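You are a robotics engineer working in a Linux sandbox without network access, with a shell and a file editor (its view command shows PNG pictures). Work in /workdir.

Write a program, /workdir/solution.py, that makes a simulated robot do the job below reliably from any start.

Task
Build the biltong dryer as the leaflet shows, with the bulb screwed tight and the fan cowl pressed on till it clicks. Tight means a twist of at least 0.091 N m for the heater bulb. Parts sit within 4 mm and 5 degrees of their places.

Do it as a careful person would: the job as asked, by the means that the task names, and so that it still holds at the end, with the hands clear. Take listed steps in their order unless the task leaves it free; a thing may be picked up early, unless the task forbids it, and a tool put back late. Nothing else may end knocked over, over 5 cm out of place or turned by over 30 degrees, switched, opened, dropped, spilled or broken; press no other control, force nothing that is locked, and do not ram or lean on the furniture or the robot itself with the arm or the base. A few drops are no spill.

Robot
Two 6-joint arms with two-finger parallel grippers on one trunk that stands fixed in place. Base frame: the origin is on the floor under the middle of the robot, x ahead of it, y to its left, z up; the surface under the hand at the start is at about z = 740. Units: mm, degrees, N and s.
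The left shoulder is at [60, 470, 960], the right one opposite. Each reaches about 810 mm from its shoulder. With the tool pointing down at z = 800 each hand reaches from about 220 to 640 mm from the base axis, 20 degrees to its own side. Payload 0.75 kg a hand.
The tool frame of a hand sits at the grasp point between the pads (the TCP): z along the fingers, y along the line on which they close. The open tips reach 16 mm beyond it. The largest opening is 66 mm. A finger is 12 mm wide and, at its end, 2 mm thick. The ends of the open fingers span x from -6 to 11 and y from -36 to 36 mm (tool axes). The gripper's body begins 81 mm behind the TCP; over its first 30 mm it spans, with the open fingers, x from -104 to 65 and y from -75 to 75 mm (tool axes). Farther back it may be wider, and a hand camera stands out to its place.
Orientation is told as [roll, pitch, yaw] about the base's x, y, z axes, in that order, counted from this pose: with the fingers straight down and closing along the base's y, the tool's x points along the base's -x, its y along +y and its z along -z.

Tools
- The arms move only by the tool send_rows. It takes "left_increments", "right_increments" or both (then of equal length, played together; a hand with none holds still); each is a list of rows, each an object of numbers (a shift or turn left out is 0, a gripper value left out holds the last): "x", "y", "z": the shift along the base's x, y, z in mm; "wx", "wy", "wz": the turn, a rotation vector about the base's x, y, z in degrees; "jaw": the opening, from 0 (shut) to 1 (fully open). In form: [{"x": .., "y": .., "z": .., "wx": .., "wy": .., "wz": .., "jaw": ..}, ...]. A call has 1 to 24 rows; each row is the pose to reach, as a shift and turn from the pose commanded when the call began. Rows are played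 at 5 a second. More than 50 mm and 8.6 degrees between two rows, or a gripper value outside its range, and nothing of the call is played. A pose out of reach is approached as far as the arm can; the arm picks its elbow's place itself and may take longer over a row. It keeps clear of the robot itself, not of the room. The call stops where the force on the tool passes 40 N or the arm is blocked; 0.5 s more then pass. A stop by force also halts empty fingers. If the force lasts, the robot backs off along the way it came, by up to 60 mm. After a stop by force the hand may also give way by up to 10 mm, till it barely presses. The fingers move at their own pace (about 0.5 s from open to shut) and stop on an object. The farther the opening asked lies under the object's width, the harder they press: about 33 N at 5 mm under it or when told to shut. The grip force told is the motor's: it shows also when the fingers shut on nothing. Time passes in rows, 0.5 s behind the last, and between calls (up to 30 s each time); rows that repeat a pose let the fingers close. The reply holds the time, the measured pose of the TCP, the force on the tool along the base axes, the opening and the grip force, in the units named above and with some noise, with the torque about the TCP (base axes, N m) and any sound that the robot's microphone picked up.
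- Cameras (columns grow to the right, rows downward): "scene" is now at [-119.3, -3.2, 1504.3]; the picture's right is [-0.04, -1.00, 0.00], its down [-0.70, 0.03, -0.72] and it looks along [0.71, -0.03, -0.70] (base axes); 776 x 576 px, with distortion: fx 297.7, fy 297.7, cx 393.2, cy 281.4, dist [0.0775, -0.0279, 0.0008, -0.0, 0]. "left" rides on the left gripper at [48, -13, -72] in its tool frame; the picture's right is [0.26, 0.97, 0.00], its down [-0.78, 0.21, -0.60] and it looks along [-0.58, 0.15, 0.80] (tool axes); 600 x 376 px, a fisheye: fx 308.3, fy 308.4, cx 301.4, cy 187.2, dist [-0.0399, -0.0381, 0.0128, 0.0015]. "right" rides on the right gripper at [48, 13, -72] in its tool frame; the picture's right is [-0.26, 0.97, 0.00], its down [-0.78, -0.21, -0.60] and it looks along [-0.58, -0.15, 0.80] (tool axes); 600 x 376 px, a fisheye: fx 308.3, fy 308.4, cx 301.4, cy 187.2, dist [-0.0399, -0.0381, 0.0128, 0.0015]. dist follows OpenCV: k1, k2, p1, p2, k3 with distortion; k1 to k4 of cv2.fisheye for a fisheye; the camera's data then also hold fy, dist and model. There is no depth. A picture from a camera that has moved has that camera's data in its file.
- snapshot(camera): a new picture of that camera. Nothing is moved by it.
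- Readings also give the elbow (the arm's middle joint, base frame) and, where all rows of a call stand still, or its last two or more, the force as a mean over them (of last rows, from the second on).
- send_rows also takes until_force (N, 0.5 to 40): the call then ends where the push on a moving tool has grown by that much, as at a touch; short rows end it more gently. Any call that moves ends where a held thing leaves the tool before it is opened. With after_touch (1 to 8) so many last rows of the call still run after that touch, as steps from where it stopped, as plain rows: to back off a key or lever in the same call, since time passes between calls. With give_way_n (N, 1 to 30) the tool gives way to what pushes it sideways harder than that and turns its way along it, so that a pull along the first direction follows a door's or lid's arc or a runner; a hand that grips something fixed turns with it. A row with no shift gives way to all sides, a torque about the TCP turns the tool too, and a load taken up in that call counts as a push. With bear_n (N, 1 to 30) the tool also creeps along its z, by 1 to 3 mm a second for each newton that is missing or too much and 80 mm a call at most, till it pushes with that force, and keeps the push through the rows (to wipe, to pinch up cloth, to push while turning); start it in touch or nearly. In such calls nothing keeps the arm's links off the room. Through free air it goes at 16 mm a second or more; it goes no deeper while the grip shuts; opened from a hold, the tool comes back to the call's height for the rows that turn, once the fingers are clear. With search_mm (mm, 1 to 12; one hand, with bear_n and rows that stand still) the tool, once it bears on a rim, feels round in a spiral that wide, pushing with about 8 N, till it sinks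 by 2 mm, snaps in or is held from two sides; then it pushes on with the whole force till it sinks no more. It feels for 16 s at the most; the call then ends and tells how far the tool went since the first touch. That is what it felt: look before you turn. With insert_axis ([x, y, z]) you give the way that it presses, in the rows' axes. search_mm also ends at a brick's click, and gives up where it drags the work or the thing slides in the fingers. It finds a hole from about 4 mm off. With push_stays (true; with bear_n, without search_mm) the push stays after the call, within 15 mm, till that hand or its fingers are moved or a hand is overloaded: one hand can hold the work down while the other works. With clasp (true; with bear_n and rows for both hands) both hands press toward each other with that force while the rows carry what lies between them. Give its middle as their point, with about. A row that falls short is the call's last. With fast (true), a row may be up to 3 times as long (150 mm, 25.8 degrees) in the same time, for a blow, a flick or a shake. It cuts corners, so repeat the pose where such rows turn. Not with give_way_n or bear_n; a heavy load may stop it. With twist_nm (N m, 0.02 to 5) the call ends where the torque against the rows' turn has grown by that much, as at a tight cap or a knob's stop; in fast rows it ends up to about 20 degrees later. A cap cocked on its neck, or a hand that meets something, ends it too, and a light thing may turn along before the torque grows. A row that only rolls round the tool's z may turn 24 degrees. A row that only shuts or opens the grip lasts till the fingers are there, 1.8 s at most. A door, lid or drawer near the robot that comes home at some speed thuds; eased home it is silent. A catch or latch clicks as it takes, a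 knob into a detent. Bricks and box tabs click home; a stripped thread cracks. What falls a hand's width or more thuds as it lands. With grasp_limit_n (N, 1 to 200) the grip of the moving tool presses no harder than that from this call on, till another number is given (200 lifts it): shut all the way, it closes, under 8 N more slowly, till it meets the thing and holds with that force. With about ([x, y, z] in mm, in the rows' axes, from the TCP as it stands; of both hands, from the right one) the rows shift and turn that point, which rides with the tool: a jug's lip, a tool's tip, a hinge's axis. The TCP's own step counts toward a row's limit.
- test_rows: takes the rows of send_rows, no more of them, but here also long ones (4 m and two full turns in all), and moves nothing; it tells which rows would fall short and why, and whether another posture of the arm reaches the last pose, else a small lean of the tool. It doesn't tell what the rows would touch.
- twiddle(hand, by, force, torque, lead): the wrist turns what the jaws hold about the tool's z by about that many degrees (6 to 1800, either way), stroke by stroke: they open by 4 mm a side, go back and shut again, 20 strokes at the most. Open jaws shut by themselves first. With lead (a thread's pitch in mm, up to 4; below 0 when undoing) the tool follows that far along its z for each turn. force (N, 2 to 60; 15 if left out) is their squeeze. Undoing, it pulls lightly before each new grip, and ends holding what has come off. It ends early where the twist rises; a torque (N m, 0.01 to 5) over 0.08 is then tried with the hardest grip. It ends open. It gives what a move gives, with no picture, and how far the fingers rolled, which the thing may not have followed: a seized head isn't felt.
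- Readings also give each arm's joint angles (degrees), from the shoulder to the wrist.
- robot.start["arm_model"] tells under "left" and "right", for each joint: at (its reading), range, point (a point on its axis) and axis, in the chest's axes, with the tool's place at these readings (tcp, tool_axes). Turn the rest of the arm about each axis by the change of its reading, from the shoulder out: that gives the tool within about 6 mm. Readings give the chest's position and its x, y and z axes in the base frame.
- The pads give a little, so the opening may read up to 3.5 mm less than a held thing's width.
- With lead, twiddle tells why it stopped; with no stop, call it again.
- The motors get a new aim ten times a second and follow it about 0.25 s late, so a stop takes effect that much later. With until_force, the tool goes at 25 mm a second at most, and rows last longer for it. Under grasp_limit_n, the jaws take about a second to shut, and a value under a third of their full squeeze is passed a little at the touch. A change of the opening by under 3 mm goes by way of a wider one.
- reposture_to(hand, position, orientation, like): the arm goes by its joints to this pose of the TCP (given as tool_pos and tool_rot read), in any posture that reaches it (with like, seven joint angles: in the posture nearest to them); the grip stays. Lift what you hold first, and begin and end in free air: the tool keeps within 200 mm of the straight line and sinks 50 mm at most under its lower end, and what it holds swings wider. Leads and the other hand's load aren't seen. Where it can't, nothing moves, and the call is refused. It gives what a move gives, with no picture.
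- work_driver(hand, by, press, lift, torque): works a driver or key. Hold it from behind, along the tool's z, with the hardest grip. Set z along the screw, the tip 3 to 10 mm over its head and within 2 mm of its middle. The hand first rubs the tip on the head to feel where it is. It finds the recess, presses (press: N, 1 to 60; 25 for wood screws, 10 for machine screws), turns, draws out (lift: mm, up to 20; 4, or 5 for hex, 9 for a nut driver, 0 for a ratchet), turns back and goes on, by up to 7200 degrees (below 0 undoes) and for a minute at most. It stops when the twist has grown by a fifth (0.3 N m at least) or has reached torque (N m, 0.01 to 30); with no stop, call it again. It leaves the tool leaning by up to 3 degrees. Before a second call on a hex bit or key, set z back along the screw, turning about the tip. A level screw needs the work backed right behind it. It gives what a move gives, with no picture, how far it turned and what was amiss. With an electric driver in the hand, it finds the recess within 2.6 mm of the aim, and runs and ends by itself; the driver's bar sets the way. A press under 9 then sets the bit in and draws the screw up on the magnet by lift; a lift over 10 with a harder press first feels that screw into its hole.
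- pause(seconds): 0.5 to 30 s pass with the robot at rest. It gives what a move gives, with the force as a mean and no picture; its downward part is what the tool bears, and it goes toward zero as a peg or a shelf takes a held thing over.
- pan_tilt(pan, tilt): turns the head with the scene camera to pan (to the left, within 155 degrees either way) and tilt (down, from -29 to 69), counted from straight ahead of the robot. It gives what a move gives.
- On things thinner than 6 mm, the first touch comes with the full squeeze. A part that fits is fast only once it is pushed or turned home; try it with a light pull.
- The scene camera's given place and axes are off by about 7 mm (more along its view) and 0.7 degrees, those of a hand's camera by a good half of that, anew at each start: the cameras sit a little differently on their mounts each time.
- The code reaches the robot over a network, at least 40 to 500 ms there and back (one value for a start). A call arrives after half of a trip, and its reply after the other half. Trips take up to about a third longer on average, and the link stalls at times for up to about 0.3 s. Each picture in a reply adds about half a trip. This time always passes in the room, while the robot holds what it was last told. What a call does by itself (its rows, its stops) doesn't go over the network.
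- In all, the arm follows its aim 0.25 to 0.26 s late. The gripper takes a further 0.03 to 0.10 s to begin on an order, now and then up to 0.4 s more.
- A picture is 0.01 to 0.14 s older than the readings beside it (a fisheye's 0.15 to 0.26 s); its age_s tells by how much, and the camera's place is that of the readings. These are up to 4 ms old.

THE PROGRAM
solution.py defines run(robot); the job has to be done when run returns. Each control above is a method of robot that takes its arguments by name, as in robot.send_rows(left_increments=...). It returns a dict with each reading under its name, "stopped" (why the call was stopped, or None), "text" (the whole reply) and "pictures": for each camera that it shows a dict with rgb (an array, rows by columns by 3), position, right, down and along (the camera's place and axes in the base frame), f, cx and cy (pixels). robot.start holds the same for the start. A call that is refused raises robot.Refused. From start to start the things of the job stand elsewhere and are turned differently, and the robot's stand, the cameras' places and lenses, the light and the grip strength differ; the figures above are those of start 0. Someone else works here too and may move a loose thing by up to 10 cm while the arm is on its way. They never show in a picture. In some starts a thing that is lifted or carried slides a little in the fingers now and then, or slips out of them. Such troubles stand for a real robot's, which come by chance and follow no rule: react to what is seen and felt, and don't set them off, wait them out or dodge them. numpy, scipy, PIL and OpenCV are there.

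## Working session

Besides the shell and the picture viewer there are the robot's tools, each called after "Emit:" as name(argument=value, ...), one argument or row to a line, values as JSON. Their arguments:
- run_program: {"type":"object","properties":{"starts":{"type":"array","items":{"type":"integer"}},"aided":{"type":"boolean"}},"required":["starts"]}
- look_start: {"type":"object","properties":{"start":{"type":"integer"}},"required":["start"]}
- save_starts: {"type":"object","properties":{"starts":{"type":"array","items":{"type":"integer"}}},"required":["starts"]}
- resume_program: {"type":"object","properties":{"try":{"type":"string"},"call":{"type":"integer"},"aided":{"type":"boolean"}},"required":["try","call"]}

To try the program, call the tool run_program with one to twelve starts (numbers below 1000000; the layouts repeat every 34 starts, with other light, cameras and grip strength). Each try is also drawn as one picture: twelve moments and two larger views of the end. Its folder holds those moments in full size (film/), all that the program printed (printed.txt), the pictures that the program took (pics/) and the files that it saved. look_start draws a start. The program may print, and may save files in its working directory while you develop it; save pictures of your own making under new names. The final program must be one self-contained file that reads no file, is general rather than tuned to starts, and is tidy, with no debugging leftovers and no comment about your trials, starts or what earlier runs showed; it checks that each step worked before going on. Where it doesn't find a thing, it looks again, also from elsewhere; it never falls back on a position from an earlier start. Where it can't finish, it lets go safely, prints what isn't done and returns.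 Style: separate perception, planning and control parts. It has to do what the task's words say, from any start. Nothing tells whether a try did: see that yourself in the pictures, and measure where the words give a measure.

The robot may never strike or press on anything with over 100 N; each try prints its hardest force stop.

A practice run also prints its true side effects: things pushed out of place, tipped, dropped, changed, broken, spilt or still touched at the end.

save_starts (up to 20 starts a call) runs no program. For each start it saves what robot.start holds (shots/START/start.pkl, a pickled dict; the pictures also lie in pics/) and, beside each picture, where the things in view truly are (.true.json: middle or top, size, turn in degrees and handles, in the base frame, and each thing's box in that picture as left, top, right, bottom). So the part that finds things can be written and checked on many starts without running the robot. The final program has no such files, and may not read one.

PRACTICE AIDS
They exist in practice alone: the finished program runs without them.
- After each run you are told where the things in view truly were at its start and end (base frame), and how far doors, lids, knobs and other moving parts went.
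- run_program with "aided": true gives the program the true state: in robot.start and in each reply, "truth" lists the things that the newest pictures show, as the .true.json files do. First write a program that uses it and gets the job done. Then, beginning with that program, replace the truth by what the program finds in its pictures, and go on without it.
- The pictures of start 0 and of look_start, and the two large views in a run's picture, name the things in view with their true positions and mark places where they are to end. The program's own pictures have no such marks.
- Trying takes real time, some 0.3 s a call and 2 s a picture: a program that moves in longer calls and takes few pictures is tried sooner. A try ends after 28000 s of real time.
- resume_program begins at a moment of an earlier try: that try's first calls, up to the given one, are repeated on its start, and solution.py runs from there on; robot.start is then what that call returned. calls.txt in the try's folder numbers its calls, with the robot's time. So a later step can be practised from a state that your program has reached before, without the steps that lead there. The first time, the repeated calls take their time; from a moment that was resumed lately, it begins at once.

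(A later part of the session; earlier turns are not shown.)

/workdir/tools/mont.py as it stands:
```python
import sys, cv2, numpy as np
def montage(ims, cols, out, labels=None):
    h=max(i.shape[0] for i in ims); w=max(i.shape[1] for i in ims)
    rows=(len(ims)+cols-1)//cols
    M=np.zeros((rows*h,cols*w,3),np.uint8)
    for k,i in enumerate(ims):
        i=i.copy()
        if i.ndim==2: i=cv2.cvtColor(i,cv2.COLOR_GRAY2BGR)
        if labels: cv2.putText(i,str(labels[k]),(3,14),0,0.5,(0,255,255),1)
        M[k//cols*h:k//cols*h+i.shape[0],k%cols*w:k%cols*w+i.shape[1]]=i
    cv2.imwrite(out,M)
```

```bash
cd /workdir; cat src/3_vision.py
```

```text
# ======================================================================================
# Perception: pictures, colours, and fitting shapes to them
# ======================================================================================

TABLE_RGB = np.array([106.0, 135.0, 119.0])
# Each colour as a path from lit to shaded through (log red/green, log blue/green, log lightness).
COLOUR_PATHS = {
    GREEN: [(-0.21, -0.10, 5.2), (-0.23, -0.20, 4.1), (-0.18, -0.18, 3.6)],
    WOOD: [(0.07, -0.19, 5.45), (0.17, -0.42, 5.15), (0.29, -0.62, 4.5), (0.28, -0.70, 3.9)],
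    BROWN: [(0.27, -0.24, 5.0), (0.38, -0.33, 4.3), (0.45, -0.35, 3.5)],
    RED: [(0.65, -0.02, 5.0), (1.10, -0.10, 4.4), (1.30, -0.15, 3.6)],
    WHITE: [(0.0, 0.0, 5.6), (0.02, -0.07, 5.2), (0.0, -0.04, 4.9)],
    BLACK: [(-0.02, 0.02, 4.3), (0.02, -0.04, 2.2)],
    BLUE: [(-0.11, 0.03, 5.3), (-0.14, 0.02, 4.9)],
}


def colour_table():
    """How much each of 64 x 64 x 64 balanced RGB values looks like each colour, from 0 to 1."""
    rgb = grid(*[np.arange(2, 256, 4)] * 3).astype(np.float32)
    logs = np.log(rgb + 8)
    scale = np.array([0.055, 0.075, 0.35], np.float32)
    feature = np.c_[logs[:, 0] - logs[:, 1], logs[:, 2] - logs[:, 1], np.log(rgb.mean(1) + 8)] / scale
    gaps = np.full((len(COLOUR_PATHS), len(rgb)), np.inf, np.float32)
    for colour, path in COLOUR_PATHS.items():
        for a, b in itertools.pairwise(np.float32(path) / scale):
            along = np.clip((feature - a) @ (b - a) / np.sum((b - a) ** 2), 0, 1)
            gaps[colour] = np.minimum(gaps[colour], norm(feature - a - along[:, None] * (b - a), axis=1))
    odds = np.exp(-1.5 * (gaps - gaps.min(0)))
    dark = np.clip((170 - rgb.mean(1)) / 110, 0, 1)
    bright = np.clip((rgb.min(1) - 115) / 100, 0, 1)
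    return np.vstack([odds / odds.sum(0), dark, bright, 0 * dark]).astype(np.float16).reshape(-1, 64, 64, 64)


COLOUR_TABLE = colour_table()


def likeness(colour, rgb):
    cell = np.clip(rgb, 0, 255).astype(np.uint8) >> 2
    return COLOUR_TABLE[colour, cell[..., 0], cell[..., 1], cell[..., 2]].astype(np.float32)


def camera_pose(data):
    """The camera's pose as the robot gives it."""
    u, _, v = np.linalg.svd(np.array([data["right"], data["down"], data["along"]]).T)
    pose = move(*data["position"])
    pose[:3, :3] = u @ v
    return pose


class Picture:
    """A picture with its lens, its pose, and the parts of the robot that screen things in it."""

    def __init__(self, camera, data, pose, screens, joints=None):
        self.camera, self.pose, self.screens, self.joints = camera, pose, screens, joints
        self.rgb = np.ascontiguousarray(data["rgb"], np.uint8)
        self.size = np.array(self.rgb.shape[1::-1])
        self.focal = np.array([data["f"], data.get("fy", data["f"])])
        self.centre = np.array([data["cx"], data["cy"]])
        self.fisheye = data.get("model") == "fisheye"
        self.bend = np.asarray(data.get("dist", np.zeros(5)), float)
        self.gain = np.ones(3, np.float32)

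    @property
    def eye(self):
        return self.pose[:3, 3]

    def _stretch(self, radius):
        powers = self.bend if self.fisheye else self.bend[[0, 1, 4]]
        return np.polyval(np.r_[powers[::-1], 1.0], np.minimum(radius, 1.7) ** 2)

    def project(self, points):
        local = (points - self.eye) @ self.pose[:3, :3]
        aside = np.hypot(local[..., 0], local[..., 1]) + 1e-9
        radius = np.arctan2(aside, local[..., 2]) if self.fisheye else aside / np.maximum(local[..., 2], 1.0)
        return local[..., :2] * (radius * self._stretch(radius) / aside)[..., None] * self.focal + self.centre

    def rays(self, pixels):
        flat = (pixels - self.centre) / self.focal
        radius = bent = norm(flat, axis=-1)
        for _ in range(6):
            radius = bent / self._stretch(radius)
        angle = (radius if self.fisheye else np.arctan(radius))[..., None]
        return np.concatenate([unit(flat) * np.sin(angle), np.cos(angle)], -1) @ self.pose[:3, :3].T

    def contains(self, pixels):
        inside = np.all((pixels > 3) & (pixels < self.size - 4), -1)
        return inside & (norm(pixels - self.centre, axis=-1) < 0.97 * self.focal[0]) if self.fisheye else inside

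    def sample(self, pixels):
        """Balanced RGB at a 2-D array of pixel positions."""
        found = cv2.remap(self.rgb, pixels.astype(np.float32), None, cv2.INTER_CUBIC, borderMode=cv2.BORDER_REPLICATE)
        return found * self.gain

    def balance(self, earlier):
        """Sets the gain so that the table gets its usual colour. A camera's cast is found only once."""
        pixels = self.project(grid(np.arange(250, 800, 12), np.arange(-550, 650, 12), [TABLE_Z]))
        pixels = np.vstack([self.centre, pixels[self.contains(pixels)]])
        rgb = self.sample(pixels[None])[0] + 1
        if earlier is None:
            rgb = rgb[rgb[:, 1] >= min(70, rgb[:, 1].max())]
            greenness = rgb[:, 1] / rgb[:, 0]
            table = rgb[greenness >= np.quantile(greenness, 0.8) - 0.07]
            self.gain = np.float32(TABLE_RGB / np.median(table, 0))
        else:
            table = (rgb * earlier)[likeness(GREEN, rgb * earlier) > 0.6]
            exposure = TABLE_RGB[1] / np.median(table[:, 1]) if len(table) > 100 else 1.0
            self.gain = np.float32(earlier * np.clip(exposure, 0.7, 1.3))


def first_hits(things, eye, rays):
    """For each ray: how far it goes, the colour that it meets, and the index of the thing."""
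    depth, colour, owner = np.full(len(rays), np.inf), np.full(len(rays), GREEN), np.full(len(rays), -1)
    for index, thing in enumerate(things):
        offset = thing.middle - eye
        near = np.flatnonzero(offset @ offset - np.maximum(rays @ offset, 0) ** 2 < thing.kind.radius ** 2)
        if len(near):
            axes = thing.pose[:3, :3]
            local_eye, local_rays = (eye - thing.pose[:3, 3]) @ axes, rays[near] @ axes
            for solid in thing.kind.solids:
                reach = solid.depth(local_eye, local_rays)
                nearer = reach < depth[near]
                hit = near[nearer]
                depth[hit], colour[hit], owner[hit] = reach[nearer], solid.colour, index
    return depth, colour, owner


class Outline:
    """Points on those edges of a thing that a picture should show, and where it does show them."""

    def __init__(self, picture, thing, scene):
        self.picture, self.thing = picture, thing
        eye = apply(inv(thing.pose), picture.eye)[0]
        pieces = [(solid, solid.outline(eye)) for solid in thing.kind.solids if solid.colour != UNSEEN]
        edges = np.vstack([found for _, found in pieces])
        source = np.concatenate([np.full(len(found), i) for i, (_, found) in enumerate(pieces)])
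        lengths = norm(unit(edges[:, 0] - eye) - unit(edges[:, 1] - eye), axis=1) * picture.focal[0]
        ends = np.cumsum(lengths)
        spacing = np.clip(ends[-1] / 150, 1.5, 6.0)
        along = np.arange(spacing / 2, ends[-1], spacing)
        edge = np.searchsorted(ends, along)
        span = edges[edge, 0] - edges[edge, 1]
        self.points = edges[edge, 1] + span * ((ends[edge] - along) / lengths[edge])[:, None]
        self.colours = np.array([solid.colour for solid, _ in pieces])[source[edge]]
        inward = np.array([solid.corners.mean(0) for solid, _ in pieces])[source[edge]] - self.points
        pixels = self.pixels()
        self.normals = unit(self.pixels(0.1 * unit(span)) - pixels)[:, ::-1] * [1, -1]
        self.normals *= np.sign(np.sum(self.normals * (self.pixels(0.01 * inward) - pixels), 1))[:, None]
        shown = picture.contains(pixels) & self._stands_out(pixels, scene, norm(self.points - eye, axis=1))
        self.points, self.colours, self.normals = self.points[shown], self.colours[shown], self.normals[shown]
        self.seen_at, self.seen = pixels[shown], np.zeros(shown.sum(), bool)

    def pixels(self, offset=0.0):
        return self.picture.project(apply(self.thing.pose, self.points + offset))

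    def _stands_out(self, pixels, scene, distance):
        """Whether each point is unhidden, and has another colour beside it."""
        things = [self.thing] + [other for other in scene + self.picture.screens if other is not self.thing]
        rays = self.picture.rays(np.vstack([pixels + step * self.normals for step in (0.6, -2.5, 3.0)]))
        depth, colour, owner = (found.reshape(3, -1) for found in first_hits(things, self.picture.eye, rays))
        screened = np.any((owner > 0) & (depth < distance - 20), 0)
        return (owner[0] == 0) & (colour[0] == self.colours) & (colour[1] != self.colours) & ~screened

    def match(self, reach):
        """Looks up to reach pixels either way for the step into each edge's own colour."""
        if not len(self.points):
            return
        steps = np.arange(-reach - 2, reach + 2.01, 0.5)
        pixels = self.pixels()
        rgb = self.picture.sample(pixels[:, None] + self.normals[:, None] * steps[:, None])
        total = np.cumsum(likeness(self.colours[:, None], rgb), 1)
        total = np.c_[np.zeros(len(total)), total]
        rise = (total[:, 9:] - total[:, 5:-4] - total[:, 4:-5] + total[:, :-9]) / 4
        contrast = norm(rgb[:, 6:-2] - rgb[:, 2:-6], axis=2)
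        rise = np.where(self.colours[:, None] == METAL, contrast / (contrast + 50), rise)
        best = np.argmax(rise * (1 - 0.3 * (steps[4:-4] / reach) ** 2), 1)
        self.seen = rise[np.arange(len(best)), best] > 0.2
        self._sharpen(pixels + self.normals * steps[4:-4][best, None])

    def _sharpen(self, pixels):
        """Finds each edge to a fraction of a pixel, in a mix of the channels that shading changes least."""
        steps = np.arange(-3, 3.01, 0.5)
        rgb = self.picture.sample(pixels[:, None] + self.normals[:, None] * steps[:, None])
        rgb = 160 * (rgb / 160) ** 1.5
        sides = np.stack([rgb[:, -4:-1].mean(1), rgb[:, 1:4].mean(1)], 2)
        clutter = 15.0 ** 2 * np.eye(3) + 0.12 ** 2 * sides @ sides.transpose(0, 2, 1)
        value = (rgb @ np.linalg.solve(clutter, sides[..., :1] - sides[..., 1:]))[..., 0]
        slope = value[:, 4:] - value[:, :-4] + value[:, 3:-1] - value[:, 1:-3]
        peak, row = 1 + np.argmax(slope[:, 1:-1], 1), np.arange(len(slope))
        before, at, after = slope[row, peak - 1], slope[row, peak], slope[row, peak + 1]
        offset = steps[2:-2][peak] + np.clip(0.25 * (before - after) / np.minimum(before - 2 * at + after, -1e-9), -0.5, 0.5)
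        self.seen_at = pixels + self.normals * offset[:, None]
        self.seen &= self.picture.contains(self.seen_at)

    def misses(self, offset=0.0):
        """How far inside the edge that was seen each point lies, in pixels."""
        return np.sum((self.pixels(offset) - self.seen_at) * self.normals, 1)

    def slopes(self, misses):
        """How the misses change with a twist of the thing about the base's origin."""
        local = np.stack([(self.misses(0.01 * axis) - misses) / 0.01 for axis in np.eye(3)], 1)
        push = local @ self.thing.pose[:3, :3].T
        return np.c_[push, np.cross(apply(self.thing.pose, self.points), push)]

    def agreeing(self):
        return self.seen & (np.abs(self.misses()) < 1.3)


class Freedom:
    """How far things or pictures may together lie off their poses: along and about a frame's axes."""

    def __init__(self, members, frame, spread):
        self.members, self.frame = members, frame
        self.spread = np.array(spread, float)
        self.used = np.zeros(len(spread))
        self.covariance = np.diag(self.spread ** 2)

    def screws(self, _member):
        return screws(self.frame)

    def shift(self, step):
        change = self.frame @ from_twist(step) @ inv(self.frame)
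        self.frame, self.used = change @ self.frame, self.used + step
        for member in self.members:
            member.pose = change @ member.pose


def fit(pictures, things, freedoms, scene, reaches):
    """Uses the freedoms to lay the things' edges on those in the pictures. Returns the outlines."""
    bounds = np.cumsum([0] + [len(freedom.spread) for freedom in freedoms])
    blocks = [slice(a, b) for a, b in itertools.pairwise(bounds)]
    stiffness = np.concatenate([freedom.spread for freedom in freedoms]) ** -2.0
    for reach in reaches:
        outlines = [Outline(picture, thing, scene) for picture in pictures for thing in things]
        links = []
        for outline in outlines:
            outline.match(reach)
            link = np.zeros((6, bounds[-1]))
            for freedom, block in zip(freedoms, blocks):
                for member, sign in ((outline.thing, 1), (outline.picture, -1)):
                    if member in freedom.members:
                        link[:, block] += sign * freedom.screws(member)
            links.append(link)
        for tolerance in (0.6 * reach, 0.4 * reach, 0.3 * reach):
            normal = np.diag(stiffness)
            pull = -stiffness * np.concatenate([freedom.used for freedom in freedoms])
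            for outline, link in zip(outlines, links):
                if outline.seen.any():
                    misses = outline.misses()
                    slopes = outline.slopes(misses)
                    weighted = slopes.T * (outline.seen / (tolerance ** 2 + misses ** 2) * 0.5)
                    normal += link.T @ (weighted @ slopes) @ link
                    pull -= link.T @ (weighted @ misses)
            covariance = inv(normal)
            step = covariance @ pull
            for freedom, block in zip(freedoms, blocks):
                freedom.shift(step[block])
                freedom.covariance = covariance[block, block]
    return outlines


class Calibration:
    """An arm's joint offsets and the true mount of its camera. It serves fit as a freedom."""

    def __init__(self, hand):
        self.hand = hand
        self.given_mount = (move(48.45, -12.87 * SIDE[hand], -72.37 + 0.33 * SIDE[hand])
                            @ turn(Z, 165.16 * SIDE[hand]) @ turn(Y, 36.64) @ turn(Z, -90))
        self.mount = self.given_mount
        self.members = []
        self.spread = np.array([3.0] * 6 + [0.3] * 3 + [0.25] * 3)
        self.used = np.zeros(12)
        self.covariance = np.diag(self.spread ** 2)

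    def true_tool(self, joints):
        return tool_pose(self.hand, joints + self.used[:6])

    def joints_for(self, true_tool):
        return joints_for(self.hand, true_tool) - self.used[:6]

    def camera(self, joints):
        return self.true_tool(joints) @ self.mount

    def screws(self, picture):
        return np.c_[joint_screws(self.hand, picture.joints + self.used[:6]), screws(self.true_tool(picture.joints))]

    def shift(self, step):
        tools = [self.true_tool(picture.joints) for picture in self.members]
        self.used[:6] += step[:6]
        for picture, old in zip(self.members, tools):
            new = self.true_tool(picture.joints)
            picture.pose = new @ from_twist(step[6:]) @ inv(old) @ picture.pose
            for finger in picture.screens[:2]:
                finger.pose = new @ inv(old) @ finger.pose
        self.used[6:] += step[6:]
        self.mount = from_twist(step[6:]) @ self.mount
```

```bash
cd /workdir; cat src/4_finding.py; cat tools/build.py tools/meas.py tools/truth.py tools/kin.py
```

```text
# ======================================================================================
# Perception: finding things
# ======================================================================================

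WORK_AREA = np.array([[150.0, -720.0], [860.0, 720.0]])
ON_TABLE = (15, 15, 0.1, 0.05, 0.05, 6)


def around(point, span):
    return np.array([point[:2] - span, point[:2] + span])


def accounted_for(picture, scene, colour):
    """A mask of the pixels where known things show this colour, or may."""
    mask = np.zeros(picture.rgb.shape[:2], np.uint8)
    share = np.linspace(0, 1, 5)[:, None, None]
    for thing in scene + picture.screens:
        eye = apply(inv(thing.pose), picture.eye)[0]
        for solid in thing.kind.bulk:
            if solid.colour in (colour, BLUE, METAL, UNSEEN):
                edges = solid.outline(eye)
                points = apply(thing.pose, (edges[:, 0] * share + edges[:, 1] * (1 - share)).reshape(-1, 3))
                if np.any(unit(points - picture.eye) @ picture.pose[:3, 2] > 0.4):
                    pixels = picture.project(points)
                    polygon = pixels[np.argsort(bearing(pixels - pixels.mean(0)))]
                    cv2.fillPoly(mask, [np.clip(polygon, -1e4, 1e4).round().astype(np.int32)], 1)
    return cv2.dilate(mask, np.ones((3, 3), np.uint8))


def likely_poses(kind, picture, scene, area, floor, count):
    """The upright poses within an area at which the kind's probes score best."""
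    cell = 3.0 if kind.radius < 70 else 5.0
    pad = int(max(norm(points[:, :2], axis=1).max() for _, _, points in kind.probes) / cell) + 2
    xs, ys = (np.arange(low - pad * cell, high + pad * cell, cell) for low, high in area.T)
    shape = (len(xs) - 2 * pad, len(ys) - 2 * pad)
    masks = {colour: accounted_for(picture, scene, colour) for colour in {probe[0] for probe in kind.probes}}
    layers = {}
    for colour, z in {(colour, z) for colour, _, points in kind.probes for z in points[:, 2]}:
        pixels = np.float32(picture.project(grid(xs, ys, [floor + z]))).reshape(len(xs), len(ys), 2)
        hidden = (cv2.remap(masks[colour], pixels, None, cv2.INTER_NEAREST) > 0) | ~picture.contains(pixels)
        layers[colour, z] = np.where(hidden, np.float32(0.25), likeness(colour, picture.sample(pixels)))
    best, best_yaw = np.full(shape, -1, np.float32), np.zeros(shape, np.float32)
    for yaw in np.arange(0, kind.period or 1, 5 if kind.radius > 55 else 15):
        score = np.zeros(shape, np.float32)
        for colour, weight, points in kind.probes:
            cells = np.round(apply(turn(Z, yaw), points)[:, :2] / cell).astype(int) + pad
            score += np.float32(weight / len(points)) * sum(
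                layers[colour, z][i:i + shape[0], j:j + shape[1]] for (i, j), z in zip(cells, points[:, 2]))
        best_yaw[score > best] = yaw
        best = np.maximum(best, score)
    for _ in range(count):
        i, j = np.unravel_index(best.argmax(), shape)
        if best[i, j] > 0.25:
            yield best[i, j], move(xs[i + pad], ys[j + pad], floor) @ turn(Z, float(best_yaw[i, j]))
        cv2.circle(best, (int(j), int(i)), 8, -1, cv2.FILLED)


def agreement(outlines):
    """The share of the outlines' points that lie on edges in the pictures."""
    return sum(outline.agreeing().sum() for outline in outlines) / (sum(len(o.points) for o in outlines) + 4)


def spot(kind, picture, scene, area, spread, floor=TABLE_Z):
    """Looks for one more thing of a kind. Returns it with the parts that it holds, or an empty list."""
    best, found = 0.0, []
    for score, pose in likely_poses(kind, picture, scene, area, floor, 4):
        if score < best:
            break
        group = [Thing(kind, pose)] + [Thing(held, pose @ place) for held, place in kind.holds]
        blur = 8 * picture.focal[0] / norm(pose[:3, 3] - picture.eye)
        outlines = fit([picture], group, [Freedom(group, pose, spread)], scene + group, (2 + blur, 2 + blur / 2, 2))
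        quality = agreement(outlines)
        if quality > 0.45 and score * quality > max(best, 0.22):
            best, found = score * quality, group
            group[0].note = (score, quality)
    return found
import glob
def source(upto='9'): return ''.join(open(f).read() for f in sorted(glob.glob('/workdir/src/*.py')) if f.split('/')[-1][0]<=upto)
def load(g,upto='9'):
    for f in sorted(glob.glob('/workdir/src/*.py')):
        if f.split('/')[-1][0]<=upto: exec(compile(open(f).read(),f,'exec'),g)
import sys,os,pickle,time; sys.path.insert(0,'/workdir/tools')
os.environ['OPENBLAS_NUM_THREADS']='1'
import build; build.load(globals(),os.environ.get('UPTO','4'))
import kin,efit
from mont import montage
GAMMA=1.5; SHADE=.12; MOUNT=4.
def draw(pic,outs=(),things=(),z=2,flip=True):
    im=cv2.resize(pic.rgb[...,::-1],None,fx=z,fy=z,interpolation=cv2.INTER_CUBIC)
    for t in things:
        for s in t.kind.solids:
            for a,b in s.outline(apply(inv(t.pose),pic.eye)[0]):
                u=pic.project(apply(t.pose,np.linspace(a,b,8)))
                if abs(u).max()<1500: cv2.polylines(im,[np.round(((u+.5)*z-.5)*16).astype(np.int32)],False,(255,0,255),1,cv2.LINE_AA,4)
    for o in outs:
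        if o.picture is pic and len(o.points):
            for u,a in zip(o.pixels(),o.agreeing()): cv2.circle(im,tuple(np.round((u+.5)*z-.5).astype(int)),1 if z>1 else 0,(255,0,0) if a else (0,0,255),-1)
    return np.ascontiguousarray(im[::-1,::-1]) if pic.fisheye and flip else im
def finger_kind(g):
    blade=Solid(BLACK,[(g['xf'],g['y0'],g['zt']),(g['xb'],g['y0'],g['zb']),(g['xf']+1,g['yt'],g['zt']),(g['xb'],g['yt'],g['zb']),(g['xf2'],g['yf2'],-45),(g['xf2']+3,18,-45),(g['xb3'],g['yb2'],-20),(g['xb3'],g['y3'],-20)])
    root=Solid(UNSEEN,[(x,y,z) for z,xs,ys in ((-21,(-10,18),(4,13)),(-44,(-18,29),(7,26)),(-75,(-30,30),(9,27))) for x in xs for y in ys])
    return Kind('finger',360,[blade,root])
GF=dict(xf=-1.1,xb=8.9,zt=16.9,zb=16.9,y0=0,yt=1.9,xf2=-23.26,yf2=6.12,yb2=4,xb3=16.3,y3=17.9)
MIRROR=np.diag([1.,-1,1,1])
def fingers(tool,gap,k): return [Thing(k,tool@move(y=gap/2)),Thing(k,tool@MIRROR@move(y=gap/2))]
def fitdims(pics,groups,freedoms,scene,reaches,bias=False):
    """groups: (maker,g,free,things)"""
    things=[t for gr in groups for t in gr[3]]
    for reach in reaches:
        outs=fit(pics,things,freedoms,scene,[reach]); nf=sum(len(f.spread) for f in freedoms); names=[(i,k) for i,gr in enumerate(groups) for k in gr[2]]
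        pert={(i,k):groups[i][0]({**groups[i][1],k:groups[i][1][k]+.01}) for i,k in names}
        st=np.r_[np.concatenate([f.spread for f in freedoms])**-2.,np.full(len(names),1/9.),1e-2 if bias else 1e9]; H=np.diag(st); b=-st*np.r_[np.concatenate([f.used for f in freedoms]),np.zeros(len(names)+1)]; R=[]
        for o in outs:
            if not o.seen.any(): continue
            r=o.misses(); W=o.slopes(r); J=np.zeros((len(r),len(st))); c=0; R.append(r[o.seen])
            for f in freedoms:
                for m,sg in ((o.thing,1),(o.picture,-1)):
                    if m in f.members: J[:,c:c+len(f.spread)]+=sg*W@f.screws(m)
                c+=len(f.spread)
            gi=[i for i,gr in enumerate(groups) if o.thing in gr[3]][0]; K=o.thing.kind
            if groups[gi][2]:
                C=np.vstack([s.corners for s in K.solids]); off=np.cumsum([0]+[len(s.corners) for s in K.solids])
                I=np.vstack([norm(s.edges[:,:,None]-s.corners,axis=-1).argmin(-1)+off[i] for i,s in enumerate(K.solids)]); A,B=C[I[:,0]],C[I[:,1]]
                t=np.clip(((o.points[:,None]-A)*(B-A)).sum(-1)/((B-A)**2).sum(-1),0,1); e=norm(o.points[:,None]-A-t[...,None]*(B-A),axis=-1).argmin(1); t=t[np.arange(len(e)),e][:,None]
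                for j,(i,k) in enumerate(names):
                    if i==gi:
                        D=np.vstack([s.corners for s in pert[i,k].solids])-C; J[:,nf+j]=(o.misses(D[I[e,0]]*(1-t)+D[I[e,1]]*t)-r)/.01
            l=o.picture.sample(o.seen_at[:,None]+o.normals[:,None]*np.array([2,-2])[:,None]).mean(2); J[:,-1]=(l[:,0]-l[:,1])/(l.sum(1)+1)
            w=o.seen/((.3*reach)**2+r**2)*.5; H+=(J.T*w)@J; b-=(J.T*w)@r
        x=np.linalg.solve(H,b); sd=np.sqrt(np.diag(inv(H))); c=0
        for f in freedoms: f.shift(x[c:c+len(f.spread)]); c+=len(f.spread)
        for j,(i,k) in enumerate(names): groups[i][1][k]+=x[nf+j]
        for mk,g,fr,ts in groups:
            K=mk(g)
            for t in ts: t.kind=K
    print('med %.3f'%np.median(abs(np.concatenate(R))),'bias %.2f'%x[-1],' '.join('%s=%.2f(%.2f)'%(k,groups[i][1][k],sd[nf+j]) for j,(i,k) in enumerate(names)))
    return outs
def k_base(g): return Kind('base',180,[box(WOOD,g['w'],g['h'],0,g['H']),drum(WHITE,g['r1'],g['H'],g['z1']),drum(WHITE,g['r2'],g['z1'],g['z2']),drum(DARK,g['r3'],g['z2']-.05,g['z2']+.05)]+[mark(DARK,g['s'],g['s'],g['H'],x*g['sx'],y*g['sy']) for x in(-1,1) for y in(-1,1)])
def k_lid(g): return Kind('lid',180,[box(WOOD,g['w'],g['h'],0,g['H']),box(UNSEEN,g['c'],g['c'],g['H'],g['Hc'])]+walls(BRIGHT,g['c'],g['c'],g['t'],g['Hc']-.05,g['Hc']+.05))
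def k_cowl(g): return Kind('cowl',90,[box(RED,g['w'],g['h'],0,g['H'])])
def k_fan(g): return Kind('fan',90,[box(BLACK,g['w'],g['w'],0,g['H']),drum(WHITE,g['r'],g['H']-.05,g['H']+.05)])
def k_dish(g): return Kind('dish',180,walls(WHITE,g['w'],g['h'],3,0,g['H'])+[box(WHITE,g['w']-1,g['h']-1,0,3)])
def k_bulb(g): return Kind('bulb',0,[drum(METAL,g['r0'],0,g['z0']),lathe(WHITE,(g['r1'],g['z0']),(g['r'],g['z1']),(g['r'],g['z2']),(g['r3'],g['H']))])
def k_shield(g): return Kind('shield',0,[drum(UNSEEN,g['r'],0,g['H']),drum(WHITE,g['r'],g['H']-.05,g['H']+.05)])
def k_post(g): return Kind('post',90,[box(UNSEEN,20,20,0,190),mark(BRIGHT,g['c'],g['c'],190)]+[mark(BRIGHT,(g['w']-g['s'])/2,(g['w']-g['s'])/2,190,x*(g['w']+g['s'])/4,y*(g['w']+g['s'])/4) for x in(-1,1) for y in(-1,1)])
def k_block(g): return Kind('block',180,[box(BROWN,g['w'],g['h'],0,g['H'],g.get('x',0),g.get('y',0))])
def k_tray(g): return Kind('tray',360,[box(BROWN,g['w'],g['h'],0,g['H']),drum(UNSEEN,13,g['H'],g['zr'],g['xr'],g['yr']),drum(DARK,g['r'],g['zr']-.05,g['zr']+.05,g['xr'],g['yr'])]+[box(UNSEEN,12,100,g['H'],20,x) for x in (-70,10)])
def k_mesh(g): return Kind('mesh',180,[box(WOOD,g['w'],4,0,g['H']),box(BLACK,g['mw'],4.1,g['m0'],g['m1'])])
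def k_pane(g):
    e=[-g['w']/2]+[x*g['p']+s*g['n']/2 for x in(-1,0,1) for s in(-1,1)]+[g['w']/2]
    return Kind('pane',180,[box(BLUE,g['w'],4,0,g['zn'])]+[box(BLUE,e[i+1]-e[i],4,g['zn'],g['H'],(e[i]+e[i+1])/2) for i in (0,2,4,6)])
def k_rod(g): return Kind('rod',180,[Solid(WOOD,np.vstack([circle(g['r'],z,16) for z in(-g['l']/2,g['l']/2)])[:,::-1]+[0,0,g['r']])])
def pics0():
    S=efit.snaps('006_start0')+[s for s in efit.snaps('008_start0') if s['name']=='rand']; C=pickle.load(open('/workdir/view/cal0.pkl','rb')); st=pickle.load(open('/workdir/shots/0/start.pkl','rb'))['pictures']; out=[]; FK=finger_kind(GF)
    for s in S:
        h=s['h']; p0=Picture(h,st[h],camera_pose(st[h]),[]); p0.balance(None); _,Xn,x=C[h]; q=kin.ik(h,kin.camT(s['pic'])@inv(Xn))
        p=Picture(h,s['pic'],efit.calcam(C[h],s['pic']),fingers(kin.fk(h,q+x[:6]),66.2,FK),q); p.balance(p0.gain); out.append(p)
    return out
def at(x,y,yaw,z=740): return move(x,y,z)@turn(Z,yaw)
def onz(p,u,v,z):
    r=p.rays(np.array([[599.-u,375-v]] if p.fisheye else [[u*1.,v]]))[0]; return p.eye+r*(z-p.eye[2])/r[2]
import json,glob
def truth(s):
    out=[]
    for c in ['scene','left','right']:
        for t in json.load(open(f'/workdir/shots/{s}/pics/000_{c}.true.json'))['things']:
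            if not any(o['name']==t['name'] and o.get('centre')==t.get('centre') for o in out): out.append(t)
    return out
import numpy as np, os, sys, time, pickle
from scipy.spatial.transform import Rotation as Rot
np.set_printoptions(precision=2,suppress=True,linewidth=170)
R0=np.diag([-1.,1,-1])
def rot(rpy): return Rot.from_euler('xyz',rpy,degrees=True).as_matrix()@R0
def rpy(R): return Rot.from_matrix(R@R0).as_euler('xyz',degrees=True)
def Rx(a): a=np.radians(a); c,s=np.cos(a),np.sin(a); return np.array([[1,0,0],[0,c,-s],[0,s,c]])
def Ry(a): a=np.radians(a); c,s=np.cos(a),np.sin(a); return np.array([[c,0,s],[0,1,0],[-s,0,c]])
def Rz(a): a=np.radians(a); c,s=np.cos(a),np.sin(a); return np.array([[c,-s,0],[s,c,0],[0,0,1]])
def pose(R,p): T=np.eye(4); T[:3,:3]=R; T[:3,3]=p; return T
inv=np.linalg.inv
SG={'left':-1,'right':1}
SH={'left':np.array([60,470,960.]),'right':np.array([60,-470,960.])}
L1,L2,L3,A0=305.86,300.0,199.76,11.23
LO=np.array([-175,-104,2,-175,-105,-175.]); HI=np.array([175,70,178,175,126,175.])
def fk(h,q):
    s=SG[h]; A=Rz(s*q[0]); e=SH[h]+A@Ry(q[1]+A0)@[0,0,L1]; B=A@Ry(q[1]+q[2]); w=e+B[:,2]*L2
    R=B@Rz(s*q[3])@Ry(q[4])@Rz(s*q[5]); return pose(R,w+R[:,2]*L3)
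def ik(h,T,margin=0):
    s=SG[h]; w=T[:3,3]-T[:3,2]*L3-SH[h]; az=np.degrees(np.arctan2(w[1],w[0])); r=np.hypot(w[0],w[1]); d=np.linalg.norm(w)
    c=(d*d-L1*L1-L2*L2)/(2*L1*L2)
    if abs(c)>1: return None
    el=np.degrees(np.arccos(c)); a=np.degrees(np.arctan2(r,w[2])-np.arctan2(L2*np.sin(np.radians(el)),L1+L2*c))
    q2=a-A0; q3=el+A0
    M=(Rz(az)@Ry(q2+q3)).T@T[:3,:3]
    q5=np.degrees(np.arccos(np.clip(M[2,2],-1,1))); q4=np.degrees(np.arctan2(M[1,2],M[0,2])); q6=np.degrees(np.arctan2(M[2,1],-M[2,0]))
    q=np.array([s*az,q2,q3,s*q4,q5,s*q6])
    if np.any(q<LO+margin) or np.any(q>HI-margin): return None
    return q
def jac(h,q):
    T=fk(h,q); J=np.zeros((6,6))
    for i in range(6):
        d=np.zeros(6); d[i]=1e-3; U=fk(h,q+d)
        J[:3,i]=(U[:3,3]-T[:3,3])/1e-3; J[3:,i]=Rot.from_matrix(U[:3,:3]@T[:3,:3].T).as_rotvec(degrees=True)/1e-3
    return J
def readq(rep,h): return np.array(rep[h+'_joint angles'])[[0,1,3,4,5,6]]
def readT(rep,h): return pose(rot(rep[h+'_tool_rot']),rep[h+'_tool_pos'])
def camT(p):
    R=np.array([p['right'],p['down'],p['along']]).T; u,_,v=np.linalg.svd(R); return pose(u@v,p['position'])
KNOWN=('clock','left_','right_','chest','head pan','right joints','left joints')
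def extra(rep): return [l for l in rep['text'].split('\n') if not l.startswith(KNOWN)]
LOG=[]
_f=None
def log(*a):
    global _f
    if _f is None: _f=open('log.txt','a')
    print(*a,file=_f,flush=True)
def dump(): pickle.dump(LOG,open('log.pkl','wb'))
class Arm:
    def __init__(s,robot,h):
        s.r=robot; s.h=h; s.rep=robot.start; s.T=readT(robot.start,h); s.jaw=1
        if h in robot.start['pictures']: s.cam=inv(s.T)@camT(robot.start['pictures'][h])
    def note(s,rep,tag,t):
        h=s.h; s.rep=rep; q=ik(h,s.T)
        LOG.append(dict(tag=tag,h=h,cmd=s.T.copy(),rep={k:v for k,v in rep.items() if k!='pictures'}))
        log(tag,h,'t%.1f'%(time.time()-t),rep['clock'],s.T[:3,3],'err',np.array(rep[h+'_tool_pos'])-s.T[:3,3],'dq',None if q is None else readq(rep,h)-q,'F',rep[h+'_ft_force'],'gap',rep[h+'_finger_gap'],rep['stopped'],extra(rep))
        return rep
    def home(s,T):
        t=time.time(); rep=s.r.reposture_to(hand=s.h,position=[float(v) for v in T[:3,3]],orientation=[float(v) for v in rpy(T[:3,:3])]); s.T=T.copy(); return s.note(rep,'home',t)
    def play(s,Ts,jaw=None,tag='play',**kw):
        for k in range(0,len(Ts),24):
            rows=[]
            for T in Ts[k:k+24]:
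                row=dict(zip(['x','y','z','wx','wy','wz'],map(float,np.r_[T[:3,3]-s.T[:3,3],Rot.from_matrix(T[:3,:3]@s.T[:3,:3].T).as_rotvec(degrees=True)])))
                if jaw is not None: row['jaw']=float(jaw)
                rows.append(row)
            t=time.time(); rep=s.r.send_rows(**{s.h+'_increments':rows},**kw); s.T=T.copy(); s.note(rep,tag,t)
        return rep
    def line(s,T,step=40,A=None):
        A=s.T if A is None else A
        d=T[:3,3]-A[:3,3]; w=Rot.from_matrix(T[:3,:3]@A[:3,:3].T).as_rotvec(degrees=True)
        n=int(max(1,np.ceil(np.linalg.norm(d)/step),np.ceil(np.linalg.norm(w)/8)))
        return [pose(Rot.from_rotvec(w*i/n,degrees=True).as_matrix()@A[:3,:3],A[:3,3]+d*i/n) for i in range(1,n+1)]
    def go(s,T,jaw=None,step=40,hold=0,**kw): return s.play(s.line(T,step)+[T]*hold,jaw,**kw)
    def snap(s,tag=''):
        t=time.time(); r=s.r.snapshot(camera=s.h); p=r['pictures'][s.h]
        LOG.append(dict(tag='snap',name=tag,h=s.h,pic=p,rep={k:v for k,v in s.rep.items() if k!='pictures'},truth=r.get('truth')))
        log('snap %.1f'%(time.time()-t),tag); return p
    def view(s,target,dist,az,elev,aim=-10):
        """camera looks at target heading az, elev below the horizon"""
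        ray=s.cam[:3,:3]@Rx(-aim)@[0,0,1]
        v=R0@ray; e0=np.degrees(np.arctan2(-v[2],v[0]))
        R=Rz(az)@Ry(elev-e0)@R0
        return pose(R,np.array(target)-R@ray*dist-R@s.cam[:3,3])

def project(p,P,T=None):
    T=camT(p) if T is None else T
    C=(np.asarray(P,float)-T[:3,3])@T[:3,:3]; k=p['dist']
    if p['model']=='fisheye':
        r=np.hypot(C[...,0],C[...,1])+1e-12; th=np.arctan2(r,C[...,2]); t2=th*th
        d=th*(1+t2*(k[0]+t2*(k[1]+t2*(k[2]+t2*k[3]))))/r; x,y=C[...,0]*d,C[...,1]*d
    else:
        a,b=C[...,0]/C[...,2],C[...,1]/C[...,2]; r2=a*a+b*b; g=1+r2*(k[0]+r2*(k[1]+r2*k[4]))
        x=a*g+2*k[2]*a*b+k[3]*(r2+2*a*a); y=b*g+k[2]*(r2+2*b*b)+2*k[3]*a*b
    return np.stack([p['f']*x+p['cx'],p['fy']*y+p['cy']],-1)
def rays(p,uv):
    uv=np.asarray(uv,float); x=(uv[...,0]-p['cx'])/p['f']; y=(uv[...,1]-p['cy'])/p['fy']; k=p['dist']
    if p['model']=='fisheye':
        rd=np.hypot(x,y)+1e-12; th=rd.copy()
        for _ in range(12): t2=th*th; th=rd/(1+t2*(k[0]+t2*(k[1]+t2*(k[2]+t2*k[3]))))
        return np.stack([x/rd*np.sin(th),y/rd*np.sin(th),np.cos(th)],-1)
    a,b=x.copy(),y.copy()
    for _ in range(12):
        r2=a*a+b*b; g=1+r2*(k[0]+r2*(k[1]+r2*k[4])); a,b=(x-2*k[2]*a*b-k[3]*(r2+2*a*a))/g,(y-k[2]*(r2+2*b*b)-2*k[3]*a*b)/g
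    v=np.stack([a,b,np.ones_like(a)],-1); return v/np.linalg.norm(v,axis=-1,keepdims=True)
def onz(p,uv,z,T=None):
    T=camT(p) if T is None else T
    v=rays(p,uv)@T[:3,:3].T; return T[:3,3]+v*((z-T[2,3])/v[...,2])[...,None]
def frames(h,q):
    s=SG[h]; A=Rz(s*q[0]); e=SH[h]+A@Ry(q[1]+A0)@[0,0,L1]; B=A@Ry(q[1]+q[2]); w=e+B[:,2]*L2; C=B@Rz(s*q[3]); R=C@Ry(q[4])@Rz(s*q[5])
    return [SH[h],SH[h],e,e,w,w],[s*A[:,2],A[:,1],A[:,1],s*B[:,2],C[:,1],s*R[:,2]],R
def grav(h,q):
    P,A,R=frames(h,q); ms=[(0.8,P[0]+(P[2]-P[0])*.68,2),(0.75,P[2]+(P[4]-P[2])*.6,3),(0.9,P[4]+R[:,2]*90,6)]
    return np.array([sum(np.dot(A[j],np.cross(c-P[j],[0,0,-9.81*m]))/1000 for m,c,k in ms if j<k) for j in range(6)])
def tau(rep,h):
    q=ik(h,readT(rep,h)); J=jac(h,q); return J[:3].T@rep[h+'_ft_force']*57.296/1000+J[3:].T@rep[h+'_ft_torque']
```

```bash
cd /workdir; ls view pics runs/006_start0 runs/006_start0/pics | head -150; cat solution.py; cat tools/mont.py
```

```text
pics:

runs/006_start0:
calls.txt
film
film.png
log.pkl
log.txt
pics
printed.txt
solution.py

runs/006_start0/pics:
000_left.json
000_left.png
000_right.json
000_right.png
000_scene.json
000_scene.png
014_left.json
014_left.png
017_left.json
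017_left.png
019_left.json
019_left.png
022_left.json
022_left.png
024_left.json
024_left.png
027_left.json
027_left.png
029_left.json
029_left.png
032_left.json
032_left.png
034_left.json
034_left.png
037_left.json
037_left.png
039_left.json
039_left.png
041_left.json
041_left.png
044_left.json
044_left.png
046_left.json
046_left.png
049_left.json
049_left.png
055_right.json
055_right.png
057_right.json
057_right.png
059_right.json
059_right.png
062_right.json
062_right.png
064_right.json
064_right.png
066_right.json
066_right.png
069_right.json
069_right.png
071_right.json
071_right.png
073_right.json
073_right.png
075_right.json
075_right.png
078_right.json
078_right.png

view:
a.png
a0.png
a1.png
a2.png
b.png
cal0.pkl
calib.pkl
fit0.pkl
m0.png
m1.png
m2.png
m3.png
import sys; sys.path.insert(0,'/workdir/tools')
from kin import *
def jmove(a,q,**kw):
    h=a.h; q0=ik(h,a.T); n=int(max(1,np.ceil(max(abs(q-q0)[:3].max()/3,abs(q-q0).sum()/8))))
    return a.play([fk(h,q0+(q-q0)*i/n) for i in range(1,n+1)]+[fk(h,q)]*2,**kw)
def creep(robot,l,T):
    rng=np.random.default_rng(2); h='left'
    l.home(T); q0=ik(h,T)
    for i in range(110):
        q=ik(h,readT(l.rep,h)); g=grav(h,q)
        band=np.array([.2,.3+.12*g[1],.75,.3,.35,.35]); sag=np.array([0,.14*g[1]+.3,.45,.8*g[3],.8*g[4],0])
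        u=np.clip(rng.uniform(-1,1,6)-(q-q0)*.3,-1.1,1.1)
        l.play([fk(h,q-sag+u*band)],tag='c'); l.play([l.T]*(1 if i%2 else 5),tag='c')
    l.home(readT(l.rep,h)); l.home(l.T)
def run(robot):
    t0=time.time(); rng=np.random.default_rng(1); s=int(os.getcwd().split('start')[-1])
    b=[t for t in robot.start['truth'] if t['name']=='dryer base'][0]; c=np.array(b['centre'])
    l=Arm(robot,'left'); r=Arm(robot,'right')
    HR=pose(rot([0,0,10]),[300,-400,1060]); HL=pose(rot([0,0,-10]),[300,400,1060])
    r.home(HR); l.home(HL)
    if s==6: creep(robot,l,pose(rot([0,0,-40]),[380,150,860]))
    if s==7: creep(robot,l,pose(rot([0,-30,-70]),[400,130,1090]))
    if s==0:
        LOG.append(dict(tag='scene',pic=robot.snapshot(camera='scene')['pictures']['scene']))
        for a,H in ((l,HL),(r,HR)):
            h=a.h; n=0; az0=np.degrees(np.arctan2(*(c-SH[h])[1::-1]))
            while n<9:
                T=a.view(c+np.r_[rng.uniform(-30,30,2),0],rng.uniform(240,340),az0+rng.uniform(-80,80),rng.uniform(40,85))
                T=T@pose(Rz(rng.uniform(-25,25)),[0,0,0]); q=ik(h,T,5)
                if q is None or T[2,3]<(975 if h=='right' else 930) or q[4]<30 or q[2]<35: continue
                jmove(a,q); a.snap('rand'); n+=1
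            a.home(H)
        P=np.array([300,0,880.]); l.home(pose(rot([0,0,-60]),P+[0,0,100])); l.go(pose(rot([0,0,-60]),P)); q0=ik('left',l.T)
        r.home(r.view(P+[0,0,50],260,65,25,aim=-12))
        for q6 in (-170,-135,-90,-45,0,45,90,135,170):
            q0[5]=q6; jmove(l,q0); r.rep=l.rep; r.snap('grip')
        r.go(r.view(P+[0,0,20],190,65,0,aim=-14),hold=2)
        for q6 in (145,100,55,10,-35,-80,-125):
            q0[5]=q6; jmove(l,q0); r.rep=l.rep; r.snap('grip')
        r.go(r.view(P+[0,0,130],300,65,0,aim=-10),hold=2)
        for q6 in (-125,-35,55):
            q0[5]=q6; jmove(l,q0,jaw=0); r.rep=l.rep; r.snap('grip')
    dump()
    print(time.time()-t0)
import sys, cv2, numpy as np
def montage(ims, cols, out, labels=None):
    h=max(i.shape[0] for i in ims); w=max(i.shape[1] for i in ims)
    rows=(len(ims)+cols-1)//cols
    M=np.zeros((rows*h,cols*w,3),np.uint8)
    for k,i in enumerate(ims):
        i=i.copy()
        if i.ndim==2: i=cv2.cvtColor(i,cv2.COLOR_GRAY2BGR)
        if labels: cv2.putText(i,str(labels[k]),(3,14),0,0.5,(0,255,255),1)
        M[k//cols*h:k//cols*h+i.shape[0],k%cols*w:k%cols*w+i.shape[1]]=i
    cv2.imwrite(out,M)
```

View /workdir/start0/pics/000_scene.png

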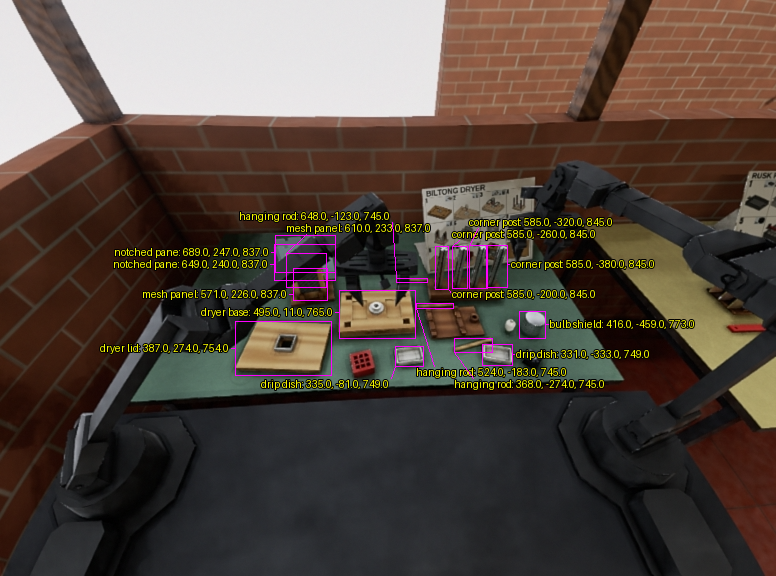

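```bash
cd /workdir; cat > /tmp/a.py <<'E'
import sys; sys.path.insert(0,'/workdir/tools')
import cv2,glob
from mont import montage
f=sorted(glob.glob('/workdir/runs/006_start0/pics/0[1-9]*.png'))
print(len(f))
sel=[f[i] for i in (0,3,5,8,10,12,14,16,18,20,22,24)]
montage([cv2.imread(x)[::-1,::-1] for x in sel],3,'/workdir/view/a.png',[x[-13:] for x in sel])
E
python /tmp/a.py; cat shots/0/pics/000_scene.true.json | head -c 3000; cat runs/008_start0/printed.txt | head -30
```

```text
26
{"time_s": 0.0, "things": [{"name": "dryer base", "centre": [495.0, 11.0, 765.0], "size": [230.0, 160.0, 50.0], "yaw": -88.0, "tilt": 0, "foot_top_z": [740.0, 790.0], "box": [339, 290, 415, 338]}, {"name": "corner post", "centre": [585.0, -200.0, 845.0], "size": [20.0, 20.0, 190.0], "yaw": -90.0, "tilt": 0, "foot_top_z": [750.0, 940.0], "box": [435, 246, 448, 289]}, {"name": "corner post", "centre": [585.0, -260.0, 845.0], "size": [20.0, 20.0, 190.0], "yaw": -90.0, "tilt": 0, "foot_top_z": [750.0, 940.0], "box": [452, 246, 467, 288]}, {"name": "corner post", "centre": [585.0, -320.0, 845.0], "size": [20.0, 20.0, 190.0], "yaw": -90.0, "tilt": 0, "foot_top_z": [750.0, 940.0], "box": [469, 245, 487, 288]}, {"name": "corner post", "centre": [585.0, -380.0, 845.0], "size": [20.0, 20.0, 190.0], "yaw": -90.0, "tilt": 0, "foot_top_z": [750.0, 940.0], "box": [486, 245, 507, 287]}, {"name": "notched pane", "centre": [649.0, 240.0, 837.0], "size": [168.0, 4.0, 166.0], "yaw": -80.0, "tilt": 0, "foot_top_z": [754.0, 919.0], "box": [274, 244, 335, 280]}, {"name": "mesh panel", "centre": [571.0, 226.0, 837.0], "size": [98.0, 4.0, 166.0], "yaw": -80.0, "tilt": 0, "foot_top_z": [754.0, 919.0], "box": [293, 268, 327, 300]}, {"name": "notched pane", "centre": [689.0, 247.0, 837.0], "size": [168.0, 4.0, 166.0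], "yaw": -80.0, "tilt": 0, "foot_top_z": [754.0, 919.0], "box": [275, 235, 335, 272]}, {"name": "mesh panel", "centre": [610.0, 233.0, 837.0], "size": [98.0, 4.0, 166.0], "yaw": -80.0, "tilt": 0, "foot_top_z": [754.0, 919.0], "box": [286, 253, 326, 287]}, {"name": "hanging rod", "centre": [648.0, -123.0, 745.0], "size": [122.0, 10.0, 10.0], "yaw": 85.0, "tilt": 0, "foot_top_z": [740.0, 750.0], "box": [396, 278, 427, 282]}, {"name": "hanging rod", "centre": [524.0, -183.0, 745.0], "size": [122.0, 10.0, 10.0], "yaw": 92.0, "tilt": 99, "foot_top_z": [739.0, 751.0], "box": [416, 303, 453, 308]}, {"name": "hanging rod", "centre": [368.0, -274.0, 745.0], "size": [122.0, 10.0, 10.0], "yaw": 105.0, "tilt": 137, "foot_top_z": [738.0, 752.0], "box": [454, 338, 492, 352]}, {"name": "bulb shield", "centre": [416.0, -459.0, 773.0], "size": [54.0, 54.0, 66.0], "yaw": -170.0, "tilt": 0, "foot_top_z": [740.0, 806.0], "box": [519, 311, 545, 338]}, {"name": "drip dish", "centre": [335.0, -81.0, 749.0], "size": [46.0, 76.0, 18.0], "yaw": -174.0, "tilt": 0, "foot_top_z": [740.0, 758.0], "box": [395, 346, 423, 366]}, {"name": "drip dish", "centre": [331.0, -333.0, 749.0], "size": [46.0, 76.0, 18.0], "yaw": -14.0, "tilt": 0, "foot_top_z": [740.0, 758.0], "box": [482, 344, 512, 365]}, {"name": "dryer lid", "centre": [387.0, 274.0, 754.0], "size": [226.0, 156.0, 29.0], "yaw": -95.0, "tilt": 0, "foot_top_z": [740.0, 769.0], "box": [235, 321, 331, 375]}]}241.21573185920715
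```

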